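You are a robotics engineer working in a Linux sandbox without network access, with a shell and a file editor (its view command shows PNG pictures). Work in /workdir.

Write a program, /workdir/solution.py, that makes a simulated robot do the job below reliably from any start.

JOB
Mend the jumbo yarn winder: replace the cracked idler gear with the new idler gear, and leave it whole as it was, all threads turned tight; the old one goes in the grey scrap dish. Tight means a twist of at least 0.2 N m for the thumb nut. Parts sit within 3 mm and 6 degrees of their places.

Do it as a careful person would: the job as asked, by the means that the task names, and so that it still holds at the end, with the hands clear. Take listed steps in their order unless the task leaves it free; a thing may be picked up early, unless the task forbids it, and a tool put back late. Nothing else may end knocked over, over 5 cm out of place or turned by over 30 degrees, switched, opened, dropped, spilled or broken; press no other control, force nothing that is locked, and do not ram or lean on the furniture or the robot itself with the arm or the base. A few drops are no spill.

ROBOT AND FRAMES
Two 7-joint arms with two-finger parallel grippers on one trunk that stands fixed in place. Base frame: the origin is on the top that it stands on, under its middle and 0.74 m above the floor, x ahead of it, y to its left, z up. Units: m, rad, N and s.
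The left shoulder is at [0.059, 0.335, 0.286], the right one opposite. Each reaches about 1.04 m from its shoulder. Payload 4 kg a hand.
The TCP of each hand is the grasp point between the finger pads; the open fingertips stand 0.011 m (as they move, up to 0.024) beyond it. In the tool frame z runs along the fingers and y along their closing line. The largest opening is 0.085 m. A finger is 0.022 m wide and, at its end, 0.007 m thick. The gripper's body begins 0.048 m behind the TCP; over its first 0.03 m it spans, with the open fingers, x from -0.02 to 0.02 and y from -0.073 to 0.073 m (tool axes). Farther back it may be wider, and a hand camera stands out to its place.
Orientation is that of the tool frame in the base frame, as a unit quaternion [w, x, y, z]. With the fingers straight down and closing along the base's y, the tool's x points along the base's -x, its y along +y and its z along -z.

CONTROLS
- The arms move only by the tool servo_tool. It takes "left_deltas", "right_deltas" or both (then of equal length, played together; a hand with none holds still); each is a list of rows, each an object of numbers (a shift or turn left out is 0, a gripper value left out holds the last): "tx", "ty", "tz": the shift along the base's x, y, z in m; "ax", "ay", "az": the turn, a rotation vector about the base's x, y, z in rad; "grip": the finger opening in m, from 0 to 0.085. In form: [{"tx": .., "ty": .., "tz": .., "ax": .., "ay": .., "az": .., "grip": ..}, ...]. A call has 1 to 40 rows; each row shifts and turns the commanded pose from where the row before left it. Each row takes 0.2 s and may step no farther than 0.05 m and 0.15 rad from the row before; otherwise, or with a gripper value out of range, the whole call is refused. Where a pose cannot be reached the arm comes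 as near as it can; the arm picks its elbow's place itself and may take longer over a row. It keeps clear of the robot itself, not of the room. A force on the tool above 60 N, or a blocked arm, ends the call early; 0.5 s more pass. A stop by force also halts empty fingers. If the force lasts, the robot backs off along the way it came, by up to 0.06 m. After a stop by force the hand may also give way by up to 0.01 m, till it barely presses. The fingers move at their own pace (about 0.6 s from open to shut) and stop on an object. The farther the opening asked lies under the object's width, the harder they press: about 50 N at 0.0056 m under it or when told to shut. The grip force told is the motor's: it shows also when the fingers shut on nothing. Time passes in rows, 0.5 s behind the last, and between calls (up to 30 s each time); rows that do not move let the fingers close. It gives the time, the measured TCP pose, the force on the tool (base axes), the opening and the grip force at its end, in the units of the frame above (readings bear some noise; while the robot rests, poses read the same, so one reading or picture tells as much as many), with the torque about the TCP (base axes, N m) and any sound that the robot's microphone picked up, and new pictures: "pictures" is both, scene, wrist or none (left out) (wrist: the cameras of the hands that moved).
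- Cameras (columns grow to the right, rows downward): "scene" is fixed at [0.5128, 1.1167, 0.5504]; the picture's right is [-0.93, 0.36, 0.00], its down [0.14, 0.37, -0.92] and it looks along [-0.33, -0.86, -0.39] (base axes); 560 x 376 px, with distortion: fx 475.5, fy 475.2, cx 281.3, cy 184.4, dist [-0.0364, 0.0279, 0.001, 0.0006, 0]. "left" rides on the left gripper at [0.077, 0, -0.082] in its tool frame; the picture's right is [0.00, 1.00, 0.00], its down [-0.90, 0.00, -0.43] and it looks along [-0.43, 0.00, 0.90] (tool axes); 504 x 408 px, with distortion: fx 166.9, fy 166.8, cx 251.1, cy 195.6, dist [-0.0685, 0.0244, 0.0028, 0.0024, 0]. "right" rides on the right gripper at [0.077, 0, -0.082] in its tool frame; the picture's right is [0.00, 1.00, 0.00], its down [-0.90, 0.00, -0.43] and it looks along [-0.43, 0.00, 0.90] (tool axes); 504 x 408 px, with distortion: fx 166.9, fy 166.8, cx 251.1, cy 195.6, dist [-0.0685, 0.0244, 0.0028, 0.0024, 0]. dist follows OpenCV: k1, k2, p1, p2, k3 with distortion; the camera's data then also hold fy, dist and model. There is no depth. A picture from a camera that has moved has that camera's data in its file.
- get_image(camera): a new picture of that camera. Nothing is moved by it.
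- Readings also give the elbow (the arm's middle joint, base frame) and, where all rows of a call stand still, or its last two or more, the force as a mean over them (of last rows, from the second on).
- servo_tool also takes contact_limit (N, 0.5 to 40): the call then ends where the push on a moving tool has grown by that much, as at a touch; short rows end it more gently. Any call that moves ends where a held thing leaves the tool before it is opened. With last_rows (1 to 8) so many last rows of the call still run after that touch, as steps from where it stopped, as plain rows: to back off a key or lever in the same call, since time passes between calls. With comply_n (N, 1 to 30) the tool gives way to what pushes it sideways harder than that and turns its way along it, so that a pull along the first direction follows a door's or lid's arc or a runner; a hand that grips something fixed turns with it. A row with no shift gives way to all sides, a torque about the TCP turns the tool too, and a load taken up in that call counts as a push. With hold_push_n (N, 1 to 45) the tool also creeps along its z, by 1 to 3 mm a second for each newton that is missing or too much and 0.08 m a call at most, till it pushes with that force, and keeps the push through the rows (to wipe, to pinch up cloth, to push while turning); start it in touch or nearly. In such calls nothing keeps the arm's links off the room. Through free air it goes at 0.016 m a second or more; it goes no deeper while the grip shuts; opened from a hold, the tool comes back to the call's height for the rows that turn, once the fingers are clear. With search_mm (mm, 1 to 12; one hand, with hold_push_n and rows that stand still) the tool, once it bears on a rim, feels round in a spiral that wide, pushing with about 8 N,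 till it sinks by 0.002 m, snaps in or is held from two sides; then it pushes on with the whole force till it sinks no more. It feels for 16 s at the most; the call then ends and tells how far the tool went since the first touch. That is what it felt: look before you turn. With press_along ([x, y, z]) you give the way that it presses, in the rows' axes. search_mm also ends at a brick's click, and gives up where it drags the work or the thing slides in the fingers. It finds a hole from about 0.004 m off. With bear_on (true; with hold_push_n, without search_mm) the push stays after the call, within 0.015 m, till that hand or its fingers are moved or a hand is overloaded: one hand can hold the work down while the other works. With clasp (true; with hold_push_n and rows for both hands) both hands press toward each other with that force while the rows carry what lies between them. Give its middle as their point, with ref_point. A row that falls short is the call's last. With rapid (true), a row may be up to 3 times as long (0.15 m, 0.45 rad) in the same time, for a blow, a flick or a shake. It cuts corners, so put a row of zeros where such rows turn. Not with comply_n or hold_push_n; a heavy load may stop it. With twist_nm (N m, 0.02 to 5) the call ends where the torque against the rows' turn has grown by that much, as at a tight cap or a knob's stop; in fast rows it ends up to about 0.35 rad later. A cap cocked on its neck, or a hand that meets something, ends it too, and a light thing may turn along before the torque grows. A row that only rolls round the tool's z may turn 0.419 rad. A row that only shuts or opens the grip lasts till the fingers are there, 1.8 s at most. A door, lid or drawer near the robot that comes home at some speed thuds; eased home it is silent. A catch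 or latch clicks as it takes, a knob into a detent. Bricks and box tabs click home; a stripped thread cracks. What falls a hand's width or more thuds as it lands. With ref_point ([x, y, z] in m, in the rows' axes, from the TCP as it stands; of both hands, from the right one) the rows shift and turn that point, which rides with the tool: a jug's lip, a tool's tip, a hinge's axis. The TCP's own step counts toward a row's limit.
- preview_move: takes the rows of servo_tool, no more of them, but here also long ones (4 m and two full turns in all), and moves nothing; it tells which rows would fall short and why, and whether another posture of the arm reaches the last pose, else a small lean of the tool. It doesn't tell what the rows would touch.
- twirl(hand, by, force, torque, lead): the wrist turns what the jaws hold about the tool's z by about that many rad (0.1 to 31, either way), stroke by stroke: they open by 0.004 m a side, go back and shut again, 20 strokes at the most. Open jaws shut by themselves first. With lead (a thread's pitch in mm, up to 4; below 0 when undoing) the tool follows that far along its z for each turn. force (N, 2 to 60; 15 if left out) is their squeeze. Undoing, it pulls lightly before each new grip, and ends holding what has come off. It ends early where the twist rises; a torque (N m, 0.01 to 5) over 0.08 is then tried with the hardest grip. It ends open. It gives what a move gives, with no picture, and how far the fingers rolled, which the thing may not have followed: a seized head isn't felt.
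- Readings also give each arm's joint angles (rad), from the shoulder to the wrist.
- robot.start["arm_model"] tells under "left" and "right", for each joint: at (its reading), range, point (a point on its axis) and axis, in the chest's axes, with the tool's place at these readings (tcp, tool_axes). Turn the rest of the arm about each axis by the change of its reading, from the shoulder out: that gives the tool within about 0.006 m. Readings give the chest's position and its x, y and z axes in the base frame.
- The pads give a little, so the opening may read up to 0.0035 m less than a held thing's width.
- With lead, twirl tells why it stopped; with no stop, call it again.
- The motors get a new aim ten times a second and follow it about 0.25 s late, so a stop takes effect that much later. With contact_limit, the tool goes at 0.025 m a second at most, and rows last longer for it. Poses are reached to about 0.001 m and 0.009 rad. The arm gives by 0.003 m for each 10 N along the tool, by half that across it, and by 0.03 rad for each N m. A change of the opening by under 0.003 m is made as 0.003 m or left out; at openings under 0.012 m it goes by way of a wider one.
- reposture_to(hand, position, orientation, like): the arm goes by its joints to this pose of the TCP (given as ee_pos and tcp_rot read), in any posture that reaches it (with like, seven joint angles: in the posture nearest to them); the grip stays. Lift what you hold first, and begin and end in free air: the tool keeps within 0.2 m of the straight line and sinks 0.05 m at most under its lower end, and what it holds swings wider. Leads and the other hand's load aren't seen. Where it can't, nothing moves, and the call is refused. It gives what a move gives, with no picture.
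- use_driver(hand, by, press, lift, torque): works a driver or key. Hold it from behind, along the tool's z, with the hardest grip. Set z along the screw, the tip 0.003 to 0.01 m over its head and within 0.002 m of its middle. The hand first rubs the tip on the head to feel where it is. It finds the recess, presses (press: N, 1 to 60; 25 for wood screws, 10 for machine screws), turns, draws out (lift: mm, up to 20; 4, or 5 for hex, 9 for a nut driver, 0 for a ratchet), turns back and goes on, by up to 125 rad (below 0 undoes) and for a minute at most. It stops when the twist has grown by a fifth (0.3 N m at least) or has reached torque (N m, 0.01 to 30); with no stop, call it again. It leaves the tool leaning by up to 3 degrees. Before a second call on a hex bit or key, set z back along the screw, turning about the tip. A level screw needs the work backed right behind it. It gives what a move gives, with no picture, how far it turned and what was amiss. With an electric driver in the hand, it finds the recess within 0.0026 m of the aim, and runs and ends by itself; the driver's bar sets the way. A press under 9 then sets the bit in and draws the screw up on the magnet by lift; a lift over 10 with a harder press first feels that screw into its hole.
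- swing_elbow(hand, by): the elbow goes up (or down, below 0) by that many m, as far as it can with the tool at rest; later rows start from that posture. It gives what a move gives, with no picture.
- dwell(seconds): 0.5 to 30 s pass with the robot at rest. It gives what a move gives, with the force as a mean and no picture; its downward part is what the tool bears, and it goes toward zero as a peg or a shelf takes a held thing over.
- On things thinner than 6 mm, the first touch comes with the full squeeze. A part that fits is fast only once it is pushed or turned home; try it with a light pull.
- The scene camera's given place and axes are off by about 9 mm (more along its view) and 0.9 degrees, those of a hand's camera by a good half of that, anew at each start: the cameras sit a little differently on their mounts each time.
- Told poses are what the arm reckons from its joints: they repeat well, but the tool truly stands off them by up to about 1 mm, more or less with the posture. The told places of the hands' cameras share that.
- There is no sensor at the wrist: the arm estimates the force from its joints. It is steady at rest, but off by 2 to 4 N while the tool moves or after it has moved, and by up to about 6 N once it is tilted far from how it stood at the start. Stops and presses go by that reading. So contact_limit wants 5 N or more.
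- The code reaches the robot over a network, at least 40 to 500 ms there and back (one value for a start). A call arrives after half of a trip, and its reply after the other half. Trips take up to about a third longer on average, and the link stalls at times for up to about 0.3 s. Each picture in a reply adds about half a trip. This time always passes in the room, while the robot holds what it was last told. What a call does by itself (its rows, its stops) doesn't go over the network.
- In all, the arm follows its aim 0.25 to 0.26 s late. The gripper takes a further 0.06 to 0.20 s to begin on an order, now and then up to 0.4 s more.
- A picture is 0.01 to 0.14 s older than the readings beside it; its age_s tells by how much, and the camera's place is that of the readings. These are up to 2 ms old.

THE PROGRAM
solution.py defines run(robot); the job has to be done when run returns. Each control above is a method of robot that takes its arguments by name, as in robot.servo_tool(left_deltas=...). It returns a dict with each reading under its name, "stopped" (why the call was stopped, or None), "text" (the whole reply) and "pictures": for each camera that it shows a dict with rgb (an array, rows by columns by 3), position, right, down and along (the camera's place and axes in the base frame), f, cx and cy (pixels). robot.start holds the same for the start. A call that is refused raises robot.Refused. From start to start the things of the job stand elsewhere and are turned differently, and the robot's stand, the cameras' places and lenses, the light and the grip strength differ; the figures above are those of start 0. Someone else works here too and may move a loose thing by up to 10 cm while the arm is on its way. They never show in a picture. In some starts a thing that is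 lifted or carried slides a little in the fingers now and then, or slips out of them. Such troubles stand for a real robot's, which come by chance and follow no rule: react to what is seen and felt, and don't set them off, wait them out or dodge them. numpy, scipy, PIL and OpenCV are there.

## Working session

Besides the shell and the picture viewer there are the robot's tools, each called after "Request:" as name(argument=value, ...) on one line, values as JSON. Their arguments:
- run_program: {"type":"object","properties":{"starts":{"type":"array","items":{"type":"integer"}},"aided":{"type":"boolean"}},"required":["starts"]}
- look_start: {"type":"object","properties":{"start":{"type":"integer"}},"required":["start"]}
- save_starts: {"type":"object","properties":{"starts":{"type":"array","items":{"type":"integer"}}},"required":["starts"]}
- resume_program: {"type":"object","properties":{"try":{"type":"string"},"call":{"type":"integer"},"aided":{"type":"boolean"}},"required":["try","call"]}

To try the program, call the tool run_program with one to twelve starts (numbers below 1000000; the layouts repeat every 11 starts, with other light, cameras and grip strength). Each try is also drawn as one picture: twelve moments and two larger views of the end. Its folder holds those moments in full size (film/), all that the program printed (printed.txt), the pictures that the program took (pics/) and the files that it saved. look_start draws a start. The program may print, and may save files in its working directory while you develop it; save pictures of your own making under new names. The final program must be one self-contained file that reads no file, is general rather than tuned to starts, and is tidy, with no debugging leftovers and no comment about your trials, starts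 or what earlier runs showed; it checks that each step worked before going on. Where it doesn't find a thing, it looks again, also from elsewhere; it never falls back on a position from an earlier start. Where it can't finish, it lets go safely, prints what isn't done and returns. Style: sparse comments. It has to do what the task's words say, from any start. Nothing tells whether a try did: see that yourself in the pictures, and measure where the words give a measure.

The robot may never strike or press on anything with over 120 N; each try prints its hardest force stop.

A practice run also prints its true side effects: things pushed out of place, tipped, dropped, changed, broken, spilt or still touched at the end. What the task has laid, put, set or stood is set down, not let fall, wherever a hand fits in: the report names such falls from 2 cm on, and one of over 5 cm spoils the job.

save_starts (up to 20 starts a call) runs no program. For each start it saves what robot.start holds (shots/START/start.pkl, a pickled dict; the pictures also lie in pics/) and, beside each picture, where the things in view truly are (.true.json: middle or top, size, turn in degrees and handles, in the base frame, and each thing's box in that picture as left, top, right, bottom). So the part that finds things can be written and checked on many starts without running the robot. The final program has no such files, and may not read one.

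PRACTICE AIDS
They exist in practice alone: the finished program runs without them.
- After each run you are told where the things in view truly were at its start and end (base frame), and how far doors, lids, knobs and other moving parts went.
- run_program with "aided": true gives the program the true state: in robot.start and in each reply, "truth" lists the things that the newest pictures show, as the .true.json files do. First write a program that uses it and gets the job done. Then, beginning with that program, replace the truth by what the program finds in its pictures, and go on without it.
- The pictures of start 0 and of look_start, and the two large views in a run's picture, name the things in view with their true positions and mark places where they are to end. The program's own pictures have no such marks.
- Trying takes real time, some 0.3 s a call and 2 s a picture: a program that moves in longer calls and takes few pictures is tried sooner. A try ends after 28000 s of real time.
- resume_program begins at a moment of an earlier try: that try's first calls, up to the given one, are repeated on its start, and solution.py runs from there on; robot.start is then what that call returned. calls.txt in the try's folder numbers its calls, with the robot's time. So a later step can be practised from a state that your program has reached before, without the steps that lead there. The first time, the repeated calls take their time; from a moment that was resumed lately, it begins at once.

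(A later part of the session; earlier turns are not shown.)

```bash
cd /workdir && sed -n 1,380p src/e_job.py
```

```text
# ---------------------------------------------------------------- the job

HIGH, HOVER = 0.31, 0.065
STROKE, THREAD_PITCH, TIGHT = 5.0, 0.001, 0.22
ADVANCE = THREAD_PITCH * STROKE / (2 * np.pi)
ON_TABLE, ON_SEAT = (0.01, 0.01, 0.0005, 0, 0, 0.2), (0.0006, 0.0006, 0.0005, 0, 0, 0.2)
PADS = flat(z=0.015)
ASIDE = [(0, 0, 0), (0, 0, 0), (1, 0, 0), (-1, 0, 0), (0, 1, 0), (0, -1, 0)]
LANDING_TILTS = np.radians(np.outer((0, 3, 6, 9, 12, 15, 90, 95, 100, 105, 170, 180), (1, -1))).ravel()


def waist_grasps(part, waist, width):
    """Tool poses in a part's frame that close across a waist from above, with how well the pads cover it."""
    up, line = part.T[2, :3], np.linspace(-0.004, 0.004, 5)
    level = np.arctan2(*(up @ waist[:3, :3])[1::-1])
    for spin in level + np.arange(24) * np.pi / 12 if part.is_round else (0, np.pi):
        frame = waist @ flat(yaw=spin)
        x, y, z = up @ frame[:3, :3]
        for pitch in np.arctan2(x, z) + np.radians(np.arange(-55, 56, 5)) if abs(y) < 0.6 else ():
            G = frame @ pose(turn=(0, pitch, 0)) @ FINGERS_DOWN
            for side, depth in product(np.linspace(-0.008, 0.008, 5), (0.0, 0.002, 0.004, 0.007, 0.012)):
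                inside = np.minimum(0.011 - np.abs(line * np.sin(pitch) + side), depth + line * np.cos(pitch)).clip(0)
                yield G @ pose((side, 0, depth - fingertip(width))), np.mean(inside / (inside + 0.003))


def landing(part, G, body):
    """The price and the pose of the best way to set a part down from the grasp G: upright, or else on its side."""
    spins = Rotation.from_rotvec(np.outer(LANDING_TILTS, G[:3, 1]))
    ups = spins.as_matrix()[:, 2]
    lows, leans = (part.cloud @ ups.T).min(0), np.arccos(np.clip(-ups @ G[:3, 2], -1, 1))
    prices = (np.abs(LANDING_TILTS) + 0.5 * leans ** 2 + 20 * np.maximum(leans - 1.05, 0)
              + 200 * np.maximum(lows + 0.001 - (apply(G, body) @ ups.T).min(0), 0))
    k = prices.argmin()
    return prices[k], pose((*-spins[k].apply(part.middle)[:2], -lows[k]), spins[k].as_rotvec())


class Job:
    def __init__(self, robot):
        self.robot = robot
        self.arms = [Arm(robot, hand) for hand in ('left', 'right')]
        self.first_views = [View(robot.start['pictures']['scene'], np.zeros(6))] + [a.first_view for a in self.arms]
        self.arm, self.bench = None, Bench()
        self.frame, self.dish = Thing('frame', FRAME), Thing('scrap dish', DISH, folds=4)
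        self.crank, self.spindle = Thing('crank', CRANK, folds=30), Thing('spindle', SPINDLE, folds=10)
        self.head, self.nuts, self.bridge = winding_head(), [thumb_nut(seat) for seat in NUT_SEATS], gear_bridge()
        self.old, self.new = idler_gear('cracked gear', 'yellow'), idler_gear('new gear', 'green')
        self.parts = [self.head, *self.nuts, self.bridge, self.old, self.new]
        for part in self.parts:
            part.seated = part is not self.new
        self.held, self.hold, self.width, self.slid = None, None, None, False
        self.lost, self.scrapped, self.tight = None, False, set()
        self.surveyed = self.measured = self.inspected = False

    def things(self, *but):
        return [thing for thing in (self.frame, self.crank, self.spindle, self.dish, *self.parts)
                if thing.T is not None and thing not in (self.lost, *but)]

    # ---- moving

    def move(self, *targets, **options):
        arrived = self.arm.move(*targets, **options)
        if self.held:
            self.held.T = self.arm.T @ self.hold
            if self.arm.opening < self.width - 0.008 or 'left the' in (self.arm.stopped or ''):
                self.lose(self.held)
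        return arrived

    def lose(self, part):
        self.held, self.lost, part.seated = None, part, False
        raise Anew

    def lifts(self, poses, grip):
        """How far each tool pose has to rise to clear what stands there, and the arm's own fold."""
        body = hand_cloud(max(self.arm.opening, grip or 0))
        if self.held:
            body = np.vstack([body, apply(self.hold, self.held.cloud)])
        terrain = self.bench.terrain(self.things(self.held), 0.015)
        clearances = np.array([self.bench.clearance(terrain, apply(T, body)) for T in poses])
        folds = self.arm.fold(np.array([apply(T, WRIST) for T in poses]))
        return np.maximum((0.012 if self.held else 0.025) - clearances, folds)

    def ways(self):
        load = apply(self.hold, self.held.cloud)
        return Ways(self.arm, self.bench, self.things(self.held), load, hand_cloud(self.width))

    def path(self, goal, grip):
        route = self.arm.route(goal, self.ways().track(goal) if self.held else None)
        levels, lifts = np.array([T[2, 3] for T in route]), self.lifts(route, grip)
        needed = levels + (lifts if self.held else np.maximum(lifts, 0))
        needed[[0, -1]] = np.maximum(needed, levels)[[0, -1]]
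        steps = np.abs(np.subtract.outer(*[np.arange(len(route))] * 2))
        heights = (needed - 0.03 * np.maximum(steps - 1, 0)).max(1)
        poses = [raised(T, lift) for T, lift in zip(route, heights - levels)]
        return [self.arm.leaned(T, T[:3, 3]) for T in (poses[0], *poses, poses[-1])] + [goal]

    def rise(self, height):
        poses = [raised(self.arm.aim, lift) for lift in np.linspace(0, max(0, height - self.arm.aim[2, 3]), 8)]
        self.move(*[self.arm.leaned(T, T[:3, 3]) for T in poses], step=0.045)

    def gets_to(self, goal, grip=None):
        """Go to goal over whatever stands in the way; false if the arm does not arrive."""
        for again in (False, True):
            if self.arm.wound_up() and (again or not self.held):
                self.rise(0.36)
                self.arm.unwind()
            if self.move(*self.path(goal, grip), step=0.04, grip=grip):
                return True
        return False

    def travel(self, goal, grip=None):
        if not self.gets_to(goal, grip):
            raise Failed('the arm does not get where it should')

    def ease(self, goal, step=0.004, limit=8):
        """A guarded move; gives by how much it ended short of goal."""
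        self.move(goal, step=step, contact_limit=limit)
        return apart(self.arm.T, goal)

    def let_go(self):
        self.held = None
        self.arm.grip(self.width + 0.012)
        self.move(raised(self.arm.aim, 0.02), raised(self.arm.aim, HOVER), step=0.01)

    # ---- finding things

    def look_down(self, point, height, twist=None, aside=0.04):
        """A picture with the camera that high and that far aside of point."""
        arm, grip = self.arm, None if self.held else OPEN
        yaw = arm.bearing(point) + (np.clip(arm.twist_now(), -2.4, 2.4) if twist is None else twist)
        T = upright(*(np.r_[point[:2], height] + (aside - 0.077) * heading(yaw)), yaw)
        T = raised(T, max(0, self.lifts([T], grip)[0]))
        self.gets_to(arm.leaned(T, T[:3, 3]), grip)
        return arm.look()

    def look_round(self, T, height, spread, aside=0.04):
        """Four pictures from all sides, and from places along the x of T."""
        first = np.sign(self.arm.twist_now()) or 1
        return [self.look_down(apply(T, (x * spread, 0, 0)), height, first * twist, aside)
                for x, twist in ((0, 2.35), (-1, 0.8), (1, -0.8), (0, -2.35))]

    def find_winder(self):
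        views, best = self.first_views, (0.0, None)
        for bearing in (None, 0.0, 0.8, 1.5):
            if bearing is not None:
                for arm in self.arms:
                    outward = bearing * np.sign(arm.shoulder[1])
                    arm.move(*arm.route(upright(*(arm.shoulder + 0.35 * heading(outward))[:2], 0.42, outward)))
                views = [arm.look() for arm in self.arms]
            for spot in patches(views, 'white', 0.055, [0.035], (0.3, 0), 0.9)[:12]:
                guesses = turns(spot, 1, np.pi / 18, inv(CRANK_SEAT))
                best = max(best, search(SKETCH, views, guesses, span=0.024, gap=4), key=lambda found: found[0])
            if best[0] > 0.35:
                break
        if best[0] < 0.2:
            raise Failed('the winder was not found')
        return best[1]

    def calibrate(self, views):
        """Fit the winder's place and the hand camera's mount together."""
        rigid = [self.frame, self.crank] + [part for part in (self.bridge, *self.nuts) if part.seated]
        riders = [self.spindle] + [part for part in self.parts if part.seated and part not in rigid]
        before = self.frame.T
        if fit(rigid, views, (0.01, 0.01, 0, 0, 0, 0.05), self.things(*rigid), calibrate=True) < 0.4:
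            raise Failed('the winder does not look as it should')
        for thing in riders:
            thing.T = self.frame.T @ inv(before) @ thing.T

    def phase(self, wheel, views):
        """Measure how a wheel is turned on its pin."""
        yaws = np.linspace(-np.pi, np.pi, max(8, 64 // wheel.folds), endpoint=False) / wheel.folds
        others = self.things(wheel)
        best = search(wheel.shape, views, [wheel.T @ flat(yaw=yaw) for yaw in yaws], others, span=0.001, gap=1.5)[1]
        if best is not None:
            trial = wheel.at(best)
            fit([trial], views, ON_SEAT, others, (2, 1.5, 1.5))
            wheel.T = wheel.T @ flat(yaw=yaw_of(inv(wheel.T) @ trial.T))

    def survey(self):
        guess = self.find_winder()
        self.arm, idle = sorted(self.arms, key=lambda arm: norm(guess[:3, 3] - arm.shoulder))
        outward = np.sign(idle.shoulder[1]) * np.pi / 3
        aside = (idle.shoulder + 0.3 * heading(outward))[:2]
        idle.move(*idle.route(upright(*aside, 0.45, outward + np.clip(idle.twist_now(), -2, 2))), step=0.045)
        self.bench.clutter[:] = Bench.TALLEST
        views = self.look_round(guess, HIGH, 0.08)
        nearby = [guess @ flat(yaw=yaw) for yaw in np.radians(np.arange(-12, 13, 3))]
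        sketch = Thing('winder', SKETCH, search(SKETCH, views, nearby, span=0.024, gap=4)[1])
        if sketch.T is None:
            raise Failed('the winder was not found')
        fit([sketch], views, (0.01, 0.01, 0, 0, 0, 0.05), reaches=(10, 8, 6, 4, 3), calibrate=True)
        self.frame.T, self.crank.T, self.spindle.T = sketch.T, sketch.T @ CRANK_SEAT, sketch.T @ SPINDLE_SEAT
        for part in (self.head, *self.nuts, self.bridge, self.old):
            part.T = sketch.T @ part.seat
        self.phase(self.crank, views)
        self.calibrate(views)
        for thing in (self.new, self.dish):
            self.spot(thing, views, guess[:3, 3], 0.6)
        self.bench.survey(views + self.first_views[1:], self.things())
        for thing in (self.new, self.dish):
            if thing.T is None:
                hints = patches(self.first_views, thing.paint, min(thing.radius, 0.05), [0.015], guess[:2, 3], 0.6,
                                self.things())[:3]
                self.bench.survey([self.hunt(thing, guess[:3, 3], hints)], self.things())
        self.note_head()
        self.surveyed = True

    def spot(self, thing, views, centre, span):
        """Find a thing that stands on the table within span of centre, in these pictures."""
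        others = self.things(thing)
        spots = patches(views, thing.paint, min(thing.radius, 0.05), [thing.height / 2], centre, span, others)[:4]
        step = min(0.005 / thing.radius, np.pi / 2 / thing.folds)
        guesses = [T for spot in (centre, *spots) for T in turns(spot, thing.folds, step)]
        score, T = search(thing.shape, views, guesses, others)
        trial = thing.at(T)
        if score < 0.25 or fit([trial], views, ON_TABLE, others) < 0.5:
            return False
        thing.T = trial.T
        return True

    def lookouts(self, about, hints=()):
        """Places in reach to look from, ever farther from where a thing is expected."""
        ring = [about + far * heading(way) for far in (0.15, 0.3) for way in np.arange(4) * np.pi / 2]
        return [point for point in (*hints, about, *ring) if self.arm.works_at(point)]

    def hunt(self, thing, about, hints=()):
        """Look for a thing from above, from more places while it isn't found; gives the picture that shows it."""
        for k, point in enumerate(self.lookouts(about, hints)):
            view = self.look_down(point, 0.2, (0.0, 1.5, -1.5)[k % 3])
            if self.spot(thing, [view], point, 0.3):
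                return view
        raise Failed(f'the {thing.name} was not found')

    def locate(self, part):
        """Find a lost part, wherever and however it lies; gives close pictures of it."""
        def look_round(point, height, spread, aside):
            views = self.look_round(flat(*point[:2]), height, spread, aside)
            for view in views:
                view.single_out(part.paint, others)
            return views

        others, best = self.things(), (0.0, None, None)
        self.rise(0.25)
        for round_, point in enumerate(self.lookouts(part.centre())):
            views = look_round(point, 0.25, 0.04, 0.08)
            self.bench.survey(views, others)
            spots = patches(views, 'new', min(part.radius, 0.05), np.arange(0.01, 0.11, 0.015), point, 0.3)
            spots = [spot for spot in spots if self.bench.is_top(spot) and self.arm.works_at(spot)][:6]
            finds = [any_pose(part, views, spot, others) for spot in (*spots, np.r_[point[:2], 0.05])]
            for score, T in sorted(finds, key=lambda found: -found[0])[:2]:
                spot = apply(T, part.middle)
                if score > 0.4 and best[0] < 0.75:
                    close = look_round(spot, spot[2] + part.size + 0.07, 0.0, 0.11)
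                    best = max(best, (*any_pose(part, close, spot, others), close), key=lambda found: found[0])
            if best[0] > (0.62 if round_ else 0.7):
                part.T, self.lost = best[1], None
                self.bench.survey(best[2], self.things())
                return best[2]
        raise Failed(f'the {part.name} was not found')

    def is_there(self, thing, views):
        """Whether pictures show a thing about where it should be; if so, its pose is refined."""
        trial = thing.at(thing.T)
        slack, reaches = (ON_SEAT, (3, 2, 1.5)) if thing.seated else (ON_TABLE, (6, 4, 3, 2, 1.5))
        share = fit([trial], views, slack, self.things(thing), reaches, pose(thing.T[:3, 3]))
        if share < 0.38 or apart(trial.T, thing.T) > 0.006:
            return False
        thing.T = trial.T
        return True

    def confirm(self, part):
        """Look whether a loose part is where it should be."""
        if not self.is_there(part, [self.arm.look()]) and not part.seated:
            self.lose(part)

    def confirm_dish(self):
        """Look whether the dish is where it should be; if it isn't, find it."""
        view, before = self.arm.look(), self.dish.T
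        if self.is_there(self.dish, [view]):
            return True
        if not self.spot(self.dish, [view], before[:3, 3], 0.15):
            self.hunt(self.dish, before[:3, 3])
        return False

    def fit_held(self, view, hold, loose=False):
        """The held part's hold as fitted from a first guess, and the share of its rim that matches."""
        part = self.held
        trial, spin = part.at(view.tool @ hold), 0.1 if part.folds == 13 else 0.003
        slack = (0.004, 0.0007, 0.004, 0.005, 0.1, spin) if loose else (0.003, 0.0007, 0.0004, 0.003, 0.01, spin)
        share = fit([trial], [view], slack, self.things(part), (3, 2, 1.5, 1.5), view.tool @ PADS)
        return inv(view.tool) @ trial.T, share

    def sight(self):
        """Measure the held part in the fingers, and notice if it has slid there; gives the picture."""
        part, view, before = self.held, self.arm.look(), self.hold
        rim = view.outline(part.shape, view.tool @ before)[0]

        def drift(hold):
            now, then = (view.project(apply(view.tool @ T, rim)) for T in (hold, before))
            return norm(now - then, axis=1).mean()

        self.hold, share = self.fit_held(view, before)
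        guesses = [view.tool @ PADS @ pose((0, 0, z), (0, pitch, 0)) @ inv(PADS) @ before
                   for z in np.arange(-0.003, 0.013, 0.003) for pitch in np.radians(np.arange(-24, 25, 6))]
        guess = search(part.shape, [view], guesses, self.things(part), span=0.005, gap=1.5)[1]
        if guess is not None:
            hold, loose_share = self.fit_held(view, inv(view.tool) @ guess, loose=True)
            if loose_share > share + 0.15 and drift(hold) > 3:
                self.hold = hold
        self.slid |= drift(self.hold) > 1.4
        part.T = view.tool @ self.hold
        return view

    # ---- picking and placing

    def grasps(self, part):
        """The tool's poses in the part's frame, each side's from upright to ever more leaning."""
        for yaw in (np.pi, 0):
            yield [upright(*part.grasp, yaw) @ pose((0, 0, 0.024), (0, lean, 0)) @ flat(z=-0.024 - 0.011 * abs(lean))
                   for lean in sorted(np.radians(np.arange(-40, 41)), key=abs)]

    def suits_seat(self, part, G):
        if norm(G[:3, 3] - part.grasp) > 0.004 or lean_of(G) > (0.01 if part in self.nuts else 0.1):
            return False
        tool = self.frame.T @ part.seat @ G
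        return part in self.nuts or (self.arm.reaches(tool) and abs(self.arm.twist(tool)) < 2.65)

    def plan_grasp(self, part, missed):
        """The best way to take a part: the tool's pose in the part's frame, and the width between the fingers."""
        if not part.seated and (len(missed) > 1 or not part.stands()):
            return self.plan_rescue(part, missed)
        arm, body, options = self.arm, hand_cloud(part.width + 0.014), []
        terrains = [self.bench.terrain(self.things(part), margin) for margin in (0.005, 0.02)]
        for k in range(1 if part.seated else part.folds):
            T = part.T @ flat(yaw=2 * np.pi * k / part.folds)
            for side, leanings in enumerate(self.grasps(part)):
                usable = [G for G in leanings if arm.reaches(T @ G)]
                fitting = next((G for G in usable if self.suits_seat(part, G)), None)
                for G in usable[:1] if fitting is None else [fitting]:
                    twist = arm.twist(T @ G)
                    clearance, room = (self.bench.clearance(terrain, apply(T @ G, body), False) for terrain in terrains)
                    cost = (2 * (fitting is None) + 3 * lean_of(G) + 0.5 * side + 20 * max(0, abs(twist) - 2.65)
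                            + 0.1 * abs(twist - 2.2 * (part in self.nuts)) - 5 * min(room, 0))
                    if part.seated or clearance > 0.002:
                        options.append((cost, T, G))
        if not options:
            return self.plan_rescue(part, missed)
        _, part.T, G = min(options, key=lambda option: option[0])
        return G, part.width

    def plan_rescue(self, part, missed):
        """The grasp from which a part that lies anyhow can be set down most nearly upright, unlike those missed."""
        terrain, options = self.bench.terrain(self.things(), 0.0025, zoom=4), []
        for waist, width in part.waists:
            body = hand_cloud(width + 0.014) + (fingertip(width) - fingertip(width + 0.014)) * UP
            for G, cover in waist_grasps(part, waist, width):
                tool = part.T @ G
                if cover > 0.15 and (clearance := self.bench.clearance(terrain, apply(tool, body))) > 0.0008:
                    cost = (landing(part, G, body)[0] + 0.5 * lean_of(tool) ** 2 + self.arm.strain(tool)
                            + 2 * abs(tool[2, 1]) - 1.5 * cover - 50 * min(clearance, 0.004)
                            + sum(max(0, 1 - norm(rotvec(inv(T) @ tool)) - 20 * apart(T, tool)) for T in missed))
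                    options.append((cost, G, width))
        cost, G, width = min(options, key=lambda option: option[0], default=(np.inf, None, None))
        if np.isinf(cost):
            raise Hemmed(part)
        return G, width

    def take_hold(self, part, hold):
        self.held, self.hold, self.width, self.slid = part, hold, self.arm.opening, False
        self.hold = self.fit_held(self.arm.look(), hold)[0]

    def pick(self, part):
        """Take a part and lift it free; gives the grasp."""
        missed = []
        while len(missed) < 6:
            G, width = self.plan_grasp(part, missed)
            opening = width + (0.026 if part is self.head and lean_of(G) < 0.2 else 0.014)
            missed.append(part.T @ G)
            if not self.gets_to(raised(part.T @ G, HOVER), opening):
```

```bash
cd /workdir && sed -n 381,724p src/e_job.py
```

```text
                continue
            self.confirm(part)
            if self.move(raised(part.T @ G, 0.04)) and self.ease(part.T @ G) < 0.002:
                self.arm.grip(0)
                if abs(self.arm.opening - width) < 0.003:
                    self.take_hold(part, inv(G))
                    on_winder = part.seated or apply(part.T, part.cloud)[:, 2].min() > 0.01
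                    if self.ease(raised(self.arm.aim, part.rise + 0.005 if on_winder else 0.01), 0.003, 20) > 0.003:
                        raise Failed(f'the {part.name} does not come off')
                    part.seated = False
                    return G
                self.arm.grip(opening)
            self.move(raised(self.arm.aim, HOVER), step=0.01)
        raise Hemmed(part)

    def free_spot(self, part, rest, radius):
        """A bare place on the table for the held part: in easy reach, by a short, low way, and far from the edges."""
        arm, bench, others = self.arm, self.bench, self.things(part)
        tops = np.maximum(bench.heights(others), bench.clutter)
        loose = bench.heights([thing for thing in (self.dish, *self.parts) if thing in others and not thing.seated])
        margins = ((~bench.top, 0.05), (tops > 0, 0.025), (tops > 0.1, 0.06),
                   (loose > 0, 0.09 if part is self.head else 0.045))
        lack = sum(np.maximum(0, radius + margin - bench.room(blocked)) for blocked, margin in margins)
        out, home = (norm((bench.grid - end)[..., :2], axis=-1) for end in (arm.shoulder, self.frame.T[:3, 3]))
        cost = 20 * (lack + np.maximum(0, np.abs(out - 0.44) - 0.19)) + home - np.minimum(bench.room(~bench.top), 0.25)
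        cost[~bench.top | (tops > 0) | (bench.grid[..., 0] < 0.05)] = np.inf
        terrain, body, ways, options = bench.terrain(others, 0.01), hand_cloud(self.width + 0.02), self.ways(), []
        for _ in range(50):
            k = np.unravel_index(cost.argmin(), cost.shape)
            spot, price = bench.grid[k], cost[k]
            cost[norm(bench.grid - spot, axis=-1) < 0.03] = np.inf
            for twist in np.linspace(-2.4, 2.4, 13):
                T = flat(*spot, arm.bearing(spot) + twist - tool_yaw(rest @ inv(self.hold))) @ rest
                tools = [T @ inv(self.hold)]
                if tilt_of(rest) > 1:  # it is to be taken again from the far side
                    tools.append(turned(tools[0], np.pi * UP, spot))
                squeeze = max(0.02 - bench.clearance(terrain, apply(tool, body), table=False) for tool in tools)
                strain = sum(map(arm.strain, tools))
                options.append((price + 20 * max(0, squeeze) + strain + 0.15 * ways.price(tools[0]), T))
        cost, T = min(options, key=lambda option: option[0])
        if np.isinf(cost):
            raise Failed('there is no room on the table')
        return T

    def set_down(self, goal):
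        """Lower the held part till it bears, and open the hand."""
        self.move(raised(goal, 0.02), step=0.015)
        self.ease(raised(goal, -0.008), 0.002, 6)
        if self.arm.T[2, 3] - goal[2, 3] > 0.003:
            self.ease(raised(goal, -0.008), 0.002, 8)
        self.let_go()

    def park(self):
        """Set the held part on the table, upright if the grasp allows."""
        part = self.held
        rest = landing(part, inv(self.hold), hand_cloud(self.width))[1]
        radius = min(norm(apply(rest, part.cloud)[:, :2], axis=1).max(), 0.065)
        for _ in range(4):
            T = self.free_spot(part, rest, radius)
            spot = apply(T, part.middle) * (1, 1, 0)
            if (self.gets_to(raised(T @ inv(self.hold), 0.02))
                    and self.bench.is_bare(self.sight(), spot, radius + 0.01, self.things())):
                break
            self.bench.avoid(spot, radius + 0.01)
        self.set_down(T @ inv(self.hold))
        if tilt_of(rest) > 0.06:
            self.lose(part)
        part.T = flat(*part.T[:2, 3], 0, yaw_of(part.T))
        self.confirm(part)

    def fetch(self, part):
        """Take a part in a grasp that suits its seat; from another, it has to be set down first."""
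        if not self.suits_seat(part, self.pick(part)):
            raise Anew

    def put_aside(self, part):
        if part.seated and part in self.nuts:
            self.unscrew(part)
        else:
            self.pick(part)
        self.park()

    def recover(self):
        """Find the lost part, and note if it is where it belongs or stands on the table."""
        part = self.lost
        views = self.locate(part)
        off = inv(self.frame.T @ part.seat) @ part.T
        if norm(off[:3, 3]) < 0.003 and tilt_of(off) < 0.07 and (part.is_round or abs(yaw_of(off)) < 0.05):
            part.T, part.seated = self.frame.T @ part.seat @ flat(yaw=yaw_of(off) * part.is_round), True
        elif part.stands():
            part.T = flat(*part.T[:2, 3], 0, yaw_of(part.T))
            self.is_there(part, views)

    def make_way(self, part):
        """Move what keeps the hand from a part: the nearest loose part, or else the topmost one on the winder."""
        gaps = {other: norm((other.centre() - part.centre())[:2]) - other.radius for other in self.parts
                if other is not part and not (other is self.old and self.is_scrapped())}
        near = sorted((other for other in gaps if gaps[other] < 0.075), key=gaps.get)
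        movable = [other for other in near if not other.seated] or [other for other in gaps if other.seated]
        if part.seated or not near:
            raise Hemmed(part)
        self.put_aside(movable[0])

    # ---- taking apart

    def note_head(self):
        """See from two sides which way the head leans: the spindle under it is turned the same way."""
        self.phase(self.head, [self.look_down(self.spindle.T[:3, 3], 0.23, twist, 0.11) for twist in (-0.8, 0.8)])
        self.spindle.T = raised(self.head.T, -HEAD_SEAT[2, 3])

    def measure(self):
        views = self.look_round(self.frame.T, 0.14, 0.06)
        self.calibrate(views)
        for wheel in (self.crank, self.spindle, self.old):
            self.phase(wheel, views)
        self.measured = True

    def over_stud(self, nut, height, twist):
        stud = apply(self.frame.T @ nut.seat, (0, 0, height))
        return self.arm.leaned(upright(*(stud + nut.grasp), self.arm.bearing(stud) + twist), stud + 0.011 * UP)

    def reach_round(self, nut, height, twist):
        goal = self.over_stud(nut, height, twist)
        self.travel(raised(goal, 0.03), nut.width + 0.012)
        if self.ease(goal) > 0.003:
            raise Failed('the hand does not get round a thumb nut')

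    def unscrew(self, nut):
        arm, height = self.arm, 0.0
        self.tight.discard(nut)
        self.reach_round(nut, 0, -STROKE / 2)
        for stroke in range(16):
            arm.grip(0)
            if abs(arm.opening - nut.width) > 0.003:
                raise Failed('a thumb nut is not in the fingers')
            arm.roll(STROKE, ADVANCE)
            height = min(height + ADVANCE, 0.006)
            if stroke >= 6:
                low = arm.T
                self.held, self.hold, self.width = nut, inv(low) @ raised(self.frame.T @ nut.seat, height), nut.width
                if self.ease(raised(low, 0.008), 0.001, 8) < 0.002:
                    nut.seated = False
                    return self.take_hold(nut, self.hold)
                self.move(low)
                self.held = None
            arm.grip(nut.width + 0.009)
            arm.roll(-STROKE)
            self.move(self.over_stud(nut, height, -STROKE / 2))
        raise Failed('a thumb nut does not come off')

    def is_scrapped(self):
        if not self.scrapped:
            return False
        gear = apply(inv(self.dish.T), self.old.centre())
        return np.abs(gear[:2]).max() < 0.04 and gear[2] < 0.035

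    def scrap(self):
        """Lay the cracked gear in the dish."""
        arm, gear = self.arm, self.old

        def over_dish():
            centre = self.dish.T[:3, 3] + DISH_FLOOR * UP
            T = flat(*centre, arm.bearing(centre) + twist - tool_yaw(inv(self.hold)))
            tool = arm.leaned(T @ inv(self.hold), centre)
            return raised(tool, centre[2] - apply(tool @ self.hold, gear.shape.corners)[:, 2].min())

        self.scrapped = False
        self.pick(gear)
        twist = np.clip(arm.twist_now(), -1, 1)
        for _ in range(4):
            self.travel(raised(over_dish(), 0.04))
            self.sight()
            if self.confirm_dish():
                break
        self.set_down(over_dish())
        self.scrapped, gear.T = True, flat(*gear.T[:2, 3], DISH_FLOOR, yaw_of(gear.T))
        self.confirm_dish()
        self.confirm(gear)

    # ---- putting together

    def aim_at_seat(self, seat):
        """The tool pose that brings the held part to a seat (winder's frame), from one picture of both."""
        view = self.sight()
        if self.slid:
            raise Anew
        marks = [thing.at(thing.T) for thing in (self.frame, self.crank)]
        slack = (0.001, 0.001, 0.0005, 0.002, 0.002, 0.003)
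        fit(marks, [view], slack, self.things(self.frame, self.crank), (3, 2, 1.5))
        return marks[0].T @ seat @ inv(self.hold)

    def insert(self, part, seat, tries):
        """Lower the held part onto its seat, trying again a little aside (mm) or turned (degrees) while it snags."""
        self.travel(raised(self.frame.T @ seat @ inv(self.hold), part.rise + 0.012))
        for x, y, yaw in tries:
            goal = self.aim_at_seat(seat @ flat(x / 1000, y / 1000, 0, np.radians(yaw)))
            self.move(raised(goal, part.rise + 0.005), raised(goal, part.rise + 0.002), step=0.002)
            self.ease(raised(goal, -0.002), 0.0015, 7)
            if self.arm.T[2, 3] - goal[2, 3] < 0.002:
                part.T, part.seated = self.frame.T @ seat, True
                self.let_go()
                if not self.is_there(part, [self.arm.look()]):
                    self.lose(part)
                return
            self.move(raised(goal, part.rise + 0.008), step=0.004)
        raise Anew

    def fit_gear(self):
        """Put on the new gear, turned so that its teeth pass between those of both neighbours."""
        views, votes = [self.look_down(self.frame.T[:3, 3], 0.12)], 0
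        for wheel, seat in ((self.crank, CRANK_SEAT), (self.spindle, SPINDLE_SEAT)):
            self.phase(wheel, views)
            votes += np.exp(-1j * wheel.folds * yaw_of(inv(self.frame.T @ seat) @ wheel.T))
        self.fetch(self.new)
        self.insert(self.new, GEAR_SEAT @ flat(yaw=np.angle(votes) / 13), ASIDE + [(0, 0, 7), (0, 0, -7)])

    def fit_bridge(self):
        self.fetch(self.bridge)
        self.insert(self.bridge, BRIDGE_SEAT, ASIDE)

    def fit_head(self):
        self.phase(self.spindle, [self.look_down(self.spindle.T[:3, 3], 0.12, twist) for twist in (-0.8, 0.8)])
        self.fetch(self.head)
        seat = flat(*HEAD_SEAT[:3, 3], yaw_of(inv(self.frame.T) @ self.spindle.T))
        self.insert(self.head, seat, [(0, 0, yaw) for yaw in (0, 4, -4, 8, -8, 18, -18, 36, -36)])

    def start_thread(self, nut):
        """Set the held nut on its stud and turn it till it resists a pull."""
        arm = self.arm
        nut_yaw = arm.bearing(apply(self.frame.T, nut.seat[:3, 3])) + STROKE / 2 - tool_yaw(inv(self.hold))
        seat = nut.seat @ flat(yaw=nut_yaw - yaw_of(self.frame.T))
        stud = apply(self.frame.T @ seat, (0, 0, 0.007))
        self.travel(raised(arm.leaned(self.frame.T @ raised(seat, 0.006) @ inv(self.hold), stud), 0.012))
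        for x, y, _ in ASIDE:
            goal = arm.leaned(self.aim_at_seat(seat @ flat(x / 1000, y / 1000, 0.006)), stud)
            self.move(raised(goal, 0.005), step=0.002)
            self.ease(raised(goal, -0.004), 0.001, 6)
            arm.roll(-STROKE, -ADVANCE)
            low = arm.T
            if self.ease(raised(low, 0.006), 0.001, 7) > 0.003:
                self.move(low)
                self.held, nut.T, nut.seated = None, self.frame.T @ nut.seat, True
                return
            arm.roll(STROKE, 0.002)
        raise Anew

    def screw_on(self, nut):
        arm = self.arm
        self.fetch(nut)
        self.start_thread(nut)
        for stroke in range(1, 7):
            arm.grip(nut.width + 0.009)
            arm.roll(STROKE)
            self.move(self.over_stud(nut, 0.006 - stroke * ADVANCE, STROKE / 2))
            arm.grip(nut.width - 0.002)
            arm.roll(-STROKE, -ADVANCE)
        arm.grip(nut.width + 0.012)
        self.move(raised(arm.aim, 0.03), step=0.01)

    def tighten(self, nut):
        """Turn a nut home, then on with the hardest grip, and feel what twist it bears."""
        arm = self.arm
        for _ in range(4):
            self.reach_round(nut, 0.001, STROKE / 4)
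            arm.twirl(by=10, lead=1000 * THREAD_PITCH, torque=0.3)
            home = 'twist' in (arm.stopped or '')
            self.move(self.over_stud(nut, 0.0005, arm.twist_now()))
            arm.grip(0)
            arm.roll(-0.3, step=0.05)
            loaded = arm.torque
            arm.grip(nut.width + 0.012)
            twist = loaded - arm.torque
            self.move(raised(arm.aim, 0.03), step=0.01)
            if twist > (TIGHT - 0.07 if home else TIGHT):
                return self.tight.add(nut)
        raise Failed('a thumb nut does not get tight')

    def inspect(self):
        views = self.look_round(self.frame.T, 0.22, 0.0)
        for part in (self.new, self.bridge, *self.nuts, self.head):
            trial = part.at(part.T)
            share = fit([trial], views, (0.003, 0.003, 0.003, 0.05, 0.05, 0.1), self.things(part))
            if share < 0.3 or apart(trial.T, self.frame.T @ part.seat) > 0.003 or tilt_of(trial.T) > 0.1:
                raise Failed(f'the {part.name} does not sit as it should')
        self.look_down(self.dish.T[:3, 3], 0.15, 0.0)
        self.confirm_dish()
        self.confirm(self.old)
        self.inspected = self.is_scrapped()

    # ---- the steps

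    def steps_left(self):
        """What remains to be done, in its order: each step's words, its action and what that acts on."""
        head, bridge, opened, mended = self.head, self.bridge, not self.old.seated, self.new.seated
        fallen = [part for part in self.parts if not part.seated and part in self.things(self.held)
                  and not part.stands() and not (part is self.old and self.is_scrapped())]
        steps = [(not self.held, 'set down what the hand holds', self.park),
                 (not self.lost, 'find the part that got away', self.recover),
                 *[(False, f'stand up the {part.name}', self.put_aside, part) for part in fallen],
                 (self.surveyed, 'find the winder, the new gear and the dish', self.survey),
                 (opened or not head.seated, 'take off the winding head', self.put_aside, head),
                 (self.measured, 'measure the winder', self.measure),
                 *[(opened or not nut.seated, 'take off a thumb nut', self.put_aside, nut) for nut in self.nuts],
                 (opened or not bridge.seated, 'take off the gear bridge', self.put_aside, bridge),
                 (self.is_scrapped(), 'put the cracked gear in the dish', self.scrap),
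                 (mended, 'put on the new gear', self.fit_gear),
                 (mended and bridge.seated, 'put back the gear bridge', self.fit_bridge),
                 *[(mended and nut.seated, 'put back a thumb nut', self.screw_on, nut) for nut in self.nuts],
                 *[(nut in self.tight, 'tighten a thumb nut', self.tighten, nut) for nut in self.nuts[::-1]],
                 (mended and head.seated, 'put back the winding head', self.fit_head),
                 (self.inspected, 'check the result', self.inspect)]
        return [step for done, *step in steps if not done]

    def attempt(self, action, *args):
        with suppress(Anew):
            try:
                action(*args)
            except Hemmed as trouble:
                self.make_way(trouble.part)

    def work(self):
        for _ in range(90):
            if not (steps := self.steps_left()):
                return
            self.attempt(*steps[0][1:])
        raise Failed('a part keeps slipping or does not go onto its seat')

    def withdraw(self):
        with suppress(Failed, Anew, self.robot.Refused):
            if self.held:
                self.park()
        with suppress(Failed, self.robot.Refused):
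            if self.arm and not self.held:
                self.arm.grip(max(self.arm.opening, 0.04))
                self.rise(HIGH)


def run(robot):
    job = Job(robot)
    try:
        job.work()
    except (Failed, robot.Refused) as reason:
        print(f'Stopped because {reason}. Not done:', '; '.join(step[0] for step in job.steps_left()))
    job.withdraw()
```

```bash
cd /workdir && cat dev/hooks.py dev/exp3.py dev/maps.py dev/loc.py dev/rec2.py dev/build.sh; ls dev runs | head -120
```

```text
# ======== dev hooks
import pickle, sys, traceback, time as _time
cv2.setNumThreads(1)
D = dict(n=0, depth=0, t=0.0, truth=[], job=None, calls=0, reply=None)
_log = open('log.txt', 'w')
def L(*a):
    _log.write('%6.1f c%d %s%s\n' % (D['t'], D['calls'], '  ' * D['depth'], ' '.join(str(x) for x in a))); _log.flush()
def P(T):
    if T is None: return 'None'
    up = T[2, 2] > 0
    return '(%.1f %.1f %.1f y%.1f t%.1f)' % (*(T[:3, 3] * 1e3), np.degrees(yaw_of(T) if up else tool_yaw(T)), np.degrees(tilt_of(T if up else T @ FINGERS_DOWN)))
def S(x):
    if isinstance(x, Thing): return x.name
    if isinstance(x, np.ndarray) and x.shape == (4, 4): return P(x)
    if isinstance(x, np.ndarray): return str(x.round(4))
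    if isinstance(x, View): return 'v%s' % getattr(x, 'n', '')
    if isinstance(x, (list, tuple)): return '[' + ','.join(S(y) for y in x[:5]) + (',..' if len(x) > 5 else '') + ']'
    if isinstance(x, float): return '%.4g' % x
    if callable(x): return x.__name__
    return str(x)
class Spy:
    def __init__(s, r): s.r = r; s.start = r.start; s.Refused = r.Refused
    def __getattr__(s, name):
        def call(**k):
            rep = getattr(s.r, name)(**k); D['calls'] += 1; D['t'] = rep.get('time', D['t'])
            if rep.get('truth'): D['truth'] = rep['truth']
            if name == 'get_image': D['pic'] = rep
            else:
                D['reply'] = rep
                h = k.get('hand') or ('left' if 'left_deltas' in k else 'right')
                T = pose(rep[h + '_ee_pos'], Rotation.from_quat(np.roll(rep[h + '_tcp_rot'], -1)).as_rotvec())
                txt = ' | '.join(l for l in rep['text'].split('\n') if not l.startswith(('left_', 'right_', 'chest', 'time', 'picture')) and 'joints allow' not in l)
                rows = k.get(h + '_deltas', [])
                L('.', name[:5], len(rows), {a: b for a, b in k.items() if not a.endswith('deltas') and a != 'hand'} or '', P(T), 'w%.1f' % (1e3 * rep[h + '_gripper_width']), 'g%.0f' % rep[h + '_grip_force'], 'F', rep[h + '_ft_force'], 'Tz', rep[h + '_wrist_torque'][2], 'q', np.round(rep[h + '_joint angles'], 2).tolist(), 'ez%.2f' % rep[h + '_elbow'][2], txt)
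            return rep
        return call
SEEN = set()
_look = Arm.look
def look(self):
    v = _look(self); v.n = D['n']; D['n'] += 1; j = D['job']
    pickle.dump(dict(pic=D['pic']['pictures'][self.hand], tool=v.tool, w=self.opening, mount=self.mount.copy(), truth=D['pic'].get('truth'), t=D['t'],
                     things=[(t.name, t.T, getattr(t, 'seated', None)) for t in j.things()], held=j.held and j.held.name, hold=j.hold), open('v%03d.pkl' % v.n, 'wb'))
    L('look', v.n, P(v.tool))
    for t in j.things():
        c = [x for x in D['pic'].get('truth') or [] if x['name'] == NAMES.get(t.name) and 'centre' in x]
        if not c: continue
        T = v.tool @ j.hold if t is j.held and j.hold is not None else t.T
        m = apply(T, (t.shape.corners.max(0) + t.shape.corners.min(0)) / 2)
        x = min(c, key=lambda x: norm(m - x['centre'])); d = (x['centre'] - m) * 1e3
        if t.name == 'thumb nut' and len(c) == 1 and min(j.nuts, key=lambda n: norm(n.T[:3, 3] - x['centre'])) is not t: continue
        key = (id(t), tuple((d / 3).round()))
        if t.name not in ('crank', 'spindle') and (norm(d) > (2.5 if t is j.held else 5) or abs(x['tilt'] - np.degrees(tilt_of(T))) > 3) and key not in SEEN:
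            SEEN.add(key); L('# OFF', t.name, 'held' if t is j.held else '', d.round(1), 'tool', (d @ v.tool[:3, :3]).round(1), 'tilt', x['tilt'], 'believed %.0f' % np.degrees(tilt_of(T)), 'v%d' % v.n)
    return v
Arm.look = look
NAMES = {'winding head': 'winding head', 'thumb nut': 'thumb nut', 'gear bridge': 'gear bridge', 'cracked gear': 'cracked idler gear', 'new gear': 'idler gear', 'scrap dish': 'grey scrap dish', 'crank': 'crank wheel', 'spindle': 'spindle gear'}
def TR(t):
    c = [x for x in D['truth'] if x['name'] == NAMES.get(t.name) and 'centre' in x]
    if not c or t.T is None: return ''
    m = apply(t.T, (t.shape.corners.max(0) + t.shape.corners.min(0)) / 2)
    x = min(c, key=lambda x: norm(m - x['centre']))
    return 'TRUE d=%s y%.0f t%.0f' % (((m - x['centre']) * 1e3).round(1), x['yaw'], x['tilt'])
_fit = fit
def fit(things, views, *a, **k):
    b = P(things[0].T); r = _fit(things, views, *a, **k)
    if not D.get('quiet'): L('fit', things[0].name, S(views), b, '->', P(things[0].T), 'share %.2f' % r, TR(things[0]), 'mount %s' % (views[0].mount * 1e3).round(1) if k.get('calibrate') else '')
    return r
_search = search
def search(*a, **k):
    r = _search(*a, **k); L('search', len(a[2]), '%.2f' % r[0], P(r[1])); return r
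_any = any_pose
def any_pose(part, views, spot, others):
    D['quiet'] = 1; r = _any(part, views, spot, others); D['quiet'] = 0
    L('# any_pose', part.name, S(views), S(spot), '%.2f' % r[0], S(apply(r[1], part.middle)), 'tilt %.0f' % np.degrees(tilt_of(r[1])), TR(part.at(r[1]))); return r
_path = Job.path
def path(self, goal, grip):
    p = _path(self, goal, grip)
    if self.held:
        c = np.array([(T @ self.hold)[:3, 3] for T in p]); L('# carry', self.held.name, 'len %.0f top %.0f rows %d' % (1e3 * norm(np.diff(c, axis=0), axis=1).sum(), 1e3 * c[:, 2].max(), len(p)))
    return p
Job.path = path
def trace(name, f):
    def g(self, *a, **k):
        L('>', name, *[S(x) for x in a], k or ''); D['depth'] += 1
        if name == 'attempt': save(self)
        try: r = f(self, *a, **k)
        except BaseException as e: L('!!', name, repr(e)); raise
        finally: D['depth'] -= 1
        if r is not None: L('<', name, S(r), ('hold ' + S((self.hold[:3, 3] * 1e3).round(1)) + S(np.degrees(rotvec(self.hold @ FINGERS_DOWN @ flat(yaw=-yaw_of(self.hold @ FINGERS_DOWN))).round(1)))) if name == 'sight' and self.held else '')
        if name == 'plan_rescue': L('# plan lean %.0f pitch %.0f width %.0f land %.0f strain %.1f' % (np.degrees(lean_of(a[0].T @ r[0])), np.degrees(lean_of(r[0])), r[1] * 1e3, np.degrees(tilt_of(landing(a[0], r[0], hand_cloud(r[1]))[1])), self.arm.strain(a[0].T @ r[0])))
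        if name == 'sight' and self.slid: L('# slid')
        return r
    g.__name__ = name
    return g
def state(j):
    ts = (j.frame, j.crank, j.spindle, j.dish, *j.parts)
    return dict(top=np.packbits(j.bench.top), clutter=np.float16(j.bench.clutter), things=[(t.T, t.seated, getattr(t, 'seat', None)) for t in ts], hand=j.arm and j.arm.hand, mount=j.arm and j.arm.mount, step=D['step'], calls=D['calls'], see=__import__('zlib').compress(np.uint8(j.bench.see_through.clip(0, 2)).tobytes()), scrapped=j.scrapped, tight=[n in j.tight for n in j.nuts], flags=(j.surveyed, j.measured), lost=j.lost and j.parts.index(j.lost), held=bool(j.held))
def save(j):
    pickle.dump(state(j), open('ck%02d.pkl' % D['step'], 'wb')); L('# step', D['step'], 'call', D['calls']); D['step'] += 1
D['step'] = 0
for _n, _f in list(vars(Job).items()):
    if callable(_f) and _n not in ('__init__', 'things', 'move', 'grasps', 'steps_left', 'ways', 'work', 'travel', 'over_stud', 'lifts', 'path', 'suits_seat', 'is_scrapped', 'fit_held', 'lookouts', 'lose'): setattr(Job, _n, trace(_n, _f))
_init = Job.__init__
def init(self, robot): D['job'] = self; _init(self, robot)
Job.__init__ = init
_run = run
def run(robot):
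    pickle.dump(robot.start, open('start.pkl', 'wb'))
    try: _run(Spy(robot))
    finally: L('end', traceback.format_exc()); print('t', D['t'], 'looks', D['n'])

# practice: open the hand now and then while carrying, mostly where the load is high
CHANCE, MOST = 0.3, 3
_gets_to = Job.gets_to
def gets_to(self, goal, grip=None):
    rng = D.setdefault('rng', np.random.default_rng(int(self.robot.start['pictures']['scene']['rgb'].sum()) + 1))
    n = D.setdefault('drops', []); part = self.held
    if part and len(n) < MOST and part not in n and lean_of(self.arm.T) < 0.3 and apart(self.arm.T, goal) > 0.1 and rng.random() < CHANCE:
        n.append(part)
        path = self.path(goal, grip); w = np.array([max((T @ self.hold)[2, 3], 0.001) ** 3 for T in path[2:-3]]); k = 2 + rng.choice(len(w), p=w / w.sum())
        self.move(*path[:k], step=0.04)
        L('# DROP', part.name, 'from', P(part.T))
        self.arm.move(*path[k:k + 2], grip=OPEN); self.arm.grip(OPEN)
        self.lose(part)
    return _gets_to(self, goal, grip)
Job.gets_to = gets_to
from vz import *
import types
def load(run,k):
    d=pickle.load(open('runs/'+run+'/start.pkl','rb')); ck=pickle.load(open('runs/%s/ck%02d.pkl'%(run,k),'rb'))
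    j=Job(types.SimpleNamespace(start=d)); j.arm=j.arms[ck['hand']=='right']
    j.bench.top=np.unpackbits(ck['top'])[:j.bench.top.size].reshape(j.bench.top.shape)>0; j.bench.clutter=np.float32(ck['clutter'])
    for t,(T,s,_) in zip((j.frame,j.crank,j.spindle,j.dish,*j.parts),ck['things']): t.T,t.seated=T,s
    return j
def draw(j,lines=(),half=0.42):
    b=j.bench; z=3; h=b.heights(j.things(),z); k=lambda m:np.kron(m,np.ones((z,z)))
    im=np.zeros(h.shape+(3,),np.uint8); im[k(b.top)>0]=(70,110,70); im[k(b.clutter)>0]=(60,60,200)
    im[h>0]=(np.clip(h[h>0]/0.12,0,1)[:,None]*155+100)
    ix=lambda p:tuple(int(v) for v in b.index(np.array(p),h)[::-1])
    cv2.circle(im,ix(j.arm.shoulder),5,(255,200,0),-1); cv2.circle(im,ix(j.arm.shoulder),int(.24/.005*z),(255,200,0),1); cv2.circle(im,ix([0,0,0]),5,(0,200,255),-1)
    for l in lines: cv2.polylines(im,[np.array([ix(p) for p in l])],False,(255,0,255),1)
    c=ix((j.frame.T[:3,3]*2+j.arm.shoulder)/3); r=int(half/.005*z)
    im=cv2.copyMakeBorder(im,r,r,r,r,0)[c[1]:c[1]+2*r,c[0]:c[0]+2*r]
    return im[::-1,::-1].copy()
if __name__=='__main__':
    print([(r,len(glob.glob(r+'/ck*'))) for r in glob.glob('runs/02[56]*')])
    grid([draw(load(r,7)) for r in sys.argv[1:]],3)
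from vz import *
def loc(run,n0,name,spot=None,show=None,top=6,span=0.3):
    V=[lv(run,n) for n in range(n0,n0+4)]; part=PARTS[name]; others=V[0].things
    for v in V: v.single_out(part.paint,others)
    c=np.mean([v.camera()[:3,3] for v in V],0)
    sp=[np.array(spot)] if spot is not None else [s for s in patches(V,'new',min(part.radius,0.05),np.arange(0.01,0.11,0.015),c,span)][:top]
    res=[]
    for s in sp:
        sc,T=any_pose(part,V,s,others); m=apply(T,(part.shape.corners.max(0)+part.shape.corners.min(0))/2); x=true_of(V[0],NAMES.get(name,name),m) or dict(centre=np.zeros(3),tilt=-1)
        print(run,n0,s.round(3),'%.2f (like %.2f)'%(sc,likeness(part.at(T),V,others)),'tilt %.0f true %d'%(np.degrees(tilt_of(T)),x['tilt']),'d',((m-x['centre'])*1e3).round(1)); res.append((sc,T))
    T=max(res,key=lambda r:r[0])[1]
    if show is not None: show+=[overlay(v,[part.at(T)],others,around=int(22+part.size*500),sc=150/int(22+part.size*500),label=v.name) for v in V]
import sys,re
# compact story of the recoveries
for d in [a for a in sys.argv[1:] if a[0]!='-']:
    out=[]; quiet=0; last=None; k=0
    for l in open(d+'/log.txt'):
        m=re.match(r'\s*([\d.]+) (c\d+) +(.*)',l)
        if not m: continue
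        c,t=m[2],m[3]; s=None
        if t.startswith('# DROP'): s='\n  %s DROP %s z%s'%(c,t.split(' from')[0][7:],t.split('(')[1].split()[2])
        elif t.startswith('# any_pose'):
            sc=float(re.search(r'\] (-?\d\.\d\d) \[',t)[1]); last=(sc,re.sub(r'.*?\] -?\d\.\d\d (\[.*?\]) tilt (\d+) ?(TRUE d=(\[.*\]) y\S+ (t\d+))?.*',r'\1 t\2 err\4 true-\5',t))
        elif t.startswith('< locate'): s='found %.2f %s'%(last[0],re.sub(r' +',' ',last[1]))
        elif t.startswith('# plan'): s=t[2:].replace('lean ','L').replace('pitch ','P').replace('width ','W').replace('land ','>').replace(' strain 0.0','')
        elif t.startswith('# slid'): s='slid'
        elif t.startswith(('> make_way','> hunt')): s=t[2:28]
        elif t.startswith('!!'):
            if not quiet: s=c+t
        elif t.startswith('. ') and 'left the' in t: s='\n  %s SLIP %s'%(c,re.search(r'\(.*?\)',t)[0])
        elif t.startswith('. ') and ('out of reach' in t or 'crack' in t or 'short' in t): s=c+' SHORT'
        elif t.startswith(('> insert','> start_thread')): k=0
        elif t.startswith('> aim_at_seat'):
            k+=1
            if k>1: s='retry'
        quiet=t.startswith('!!')
        if s: out.append(s)
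    print('==',d[5:],' | '.join(out))
#!/bin/bash
cd /workdir; cat src/[a-z]_*.py > solution.py
[ "$1" = clean ] || cat dev/hooks.py >> solution.py
[ -f "$1" ] && cat "$1" >> solution.py
python3 -m py_compile solution.py; rm -rf __pycache__
dev:
base.py
build.sh
carry.py
ed.py
exp1.py
exp2.py
exp3.py
exp4.py
geo.py
geofit.py
hooks.py
kin.py
loc.py
maps.py
models0.py
mont.py
mounts.pkl
odd.py
offjob.py
py
qplot.py
rec.py
rec2.py
refit.py
src_022
src_025
src_027
tight.py
truth.py
vz.py

runs:
020_start5
021_start5
022_start0
022_start1
022_start3
022_start4
023_start4
024_start12
024_start6
024_start7
024_start8
025_start10
025_start12
025_start13
025_start14
025_start17
025_start18
025_start8
025_start9
026_start19
026_start23
027_start20
027_start21
027_start24
027_start25
027_start27
027_start28
027_start34
027_start45
028_start100
028_start101
028_start102
028_start103
028_start104
028_start105
028_start106
028_start107
028_start108
028_start109
028_start110
028_start111
029_start112
029_start113
029_start114
029_start115
029_start116
029_start117
029_start118
029_start119
029_start120
029_start122
```

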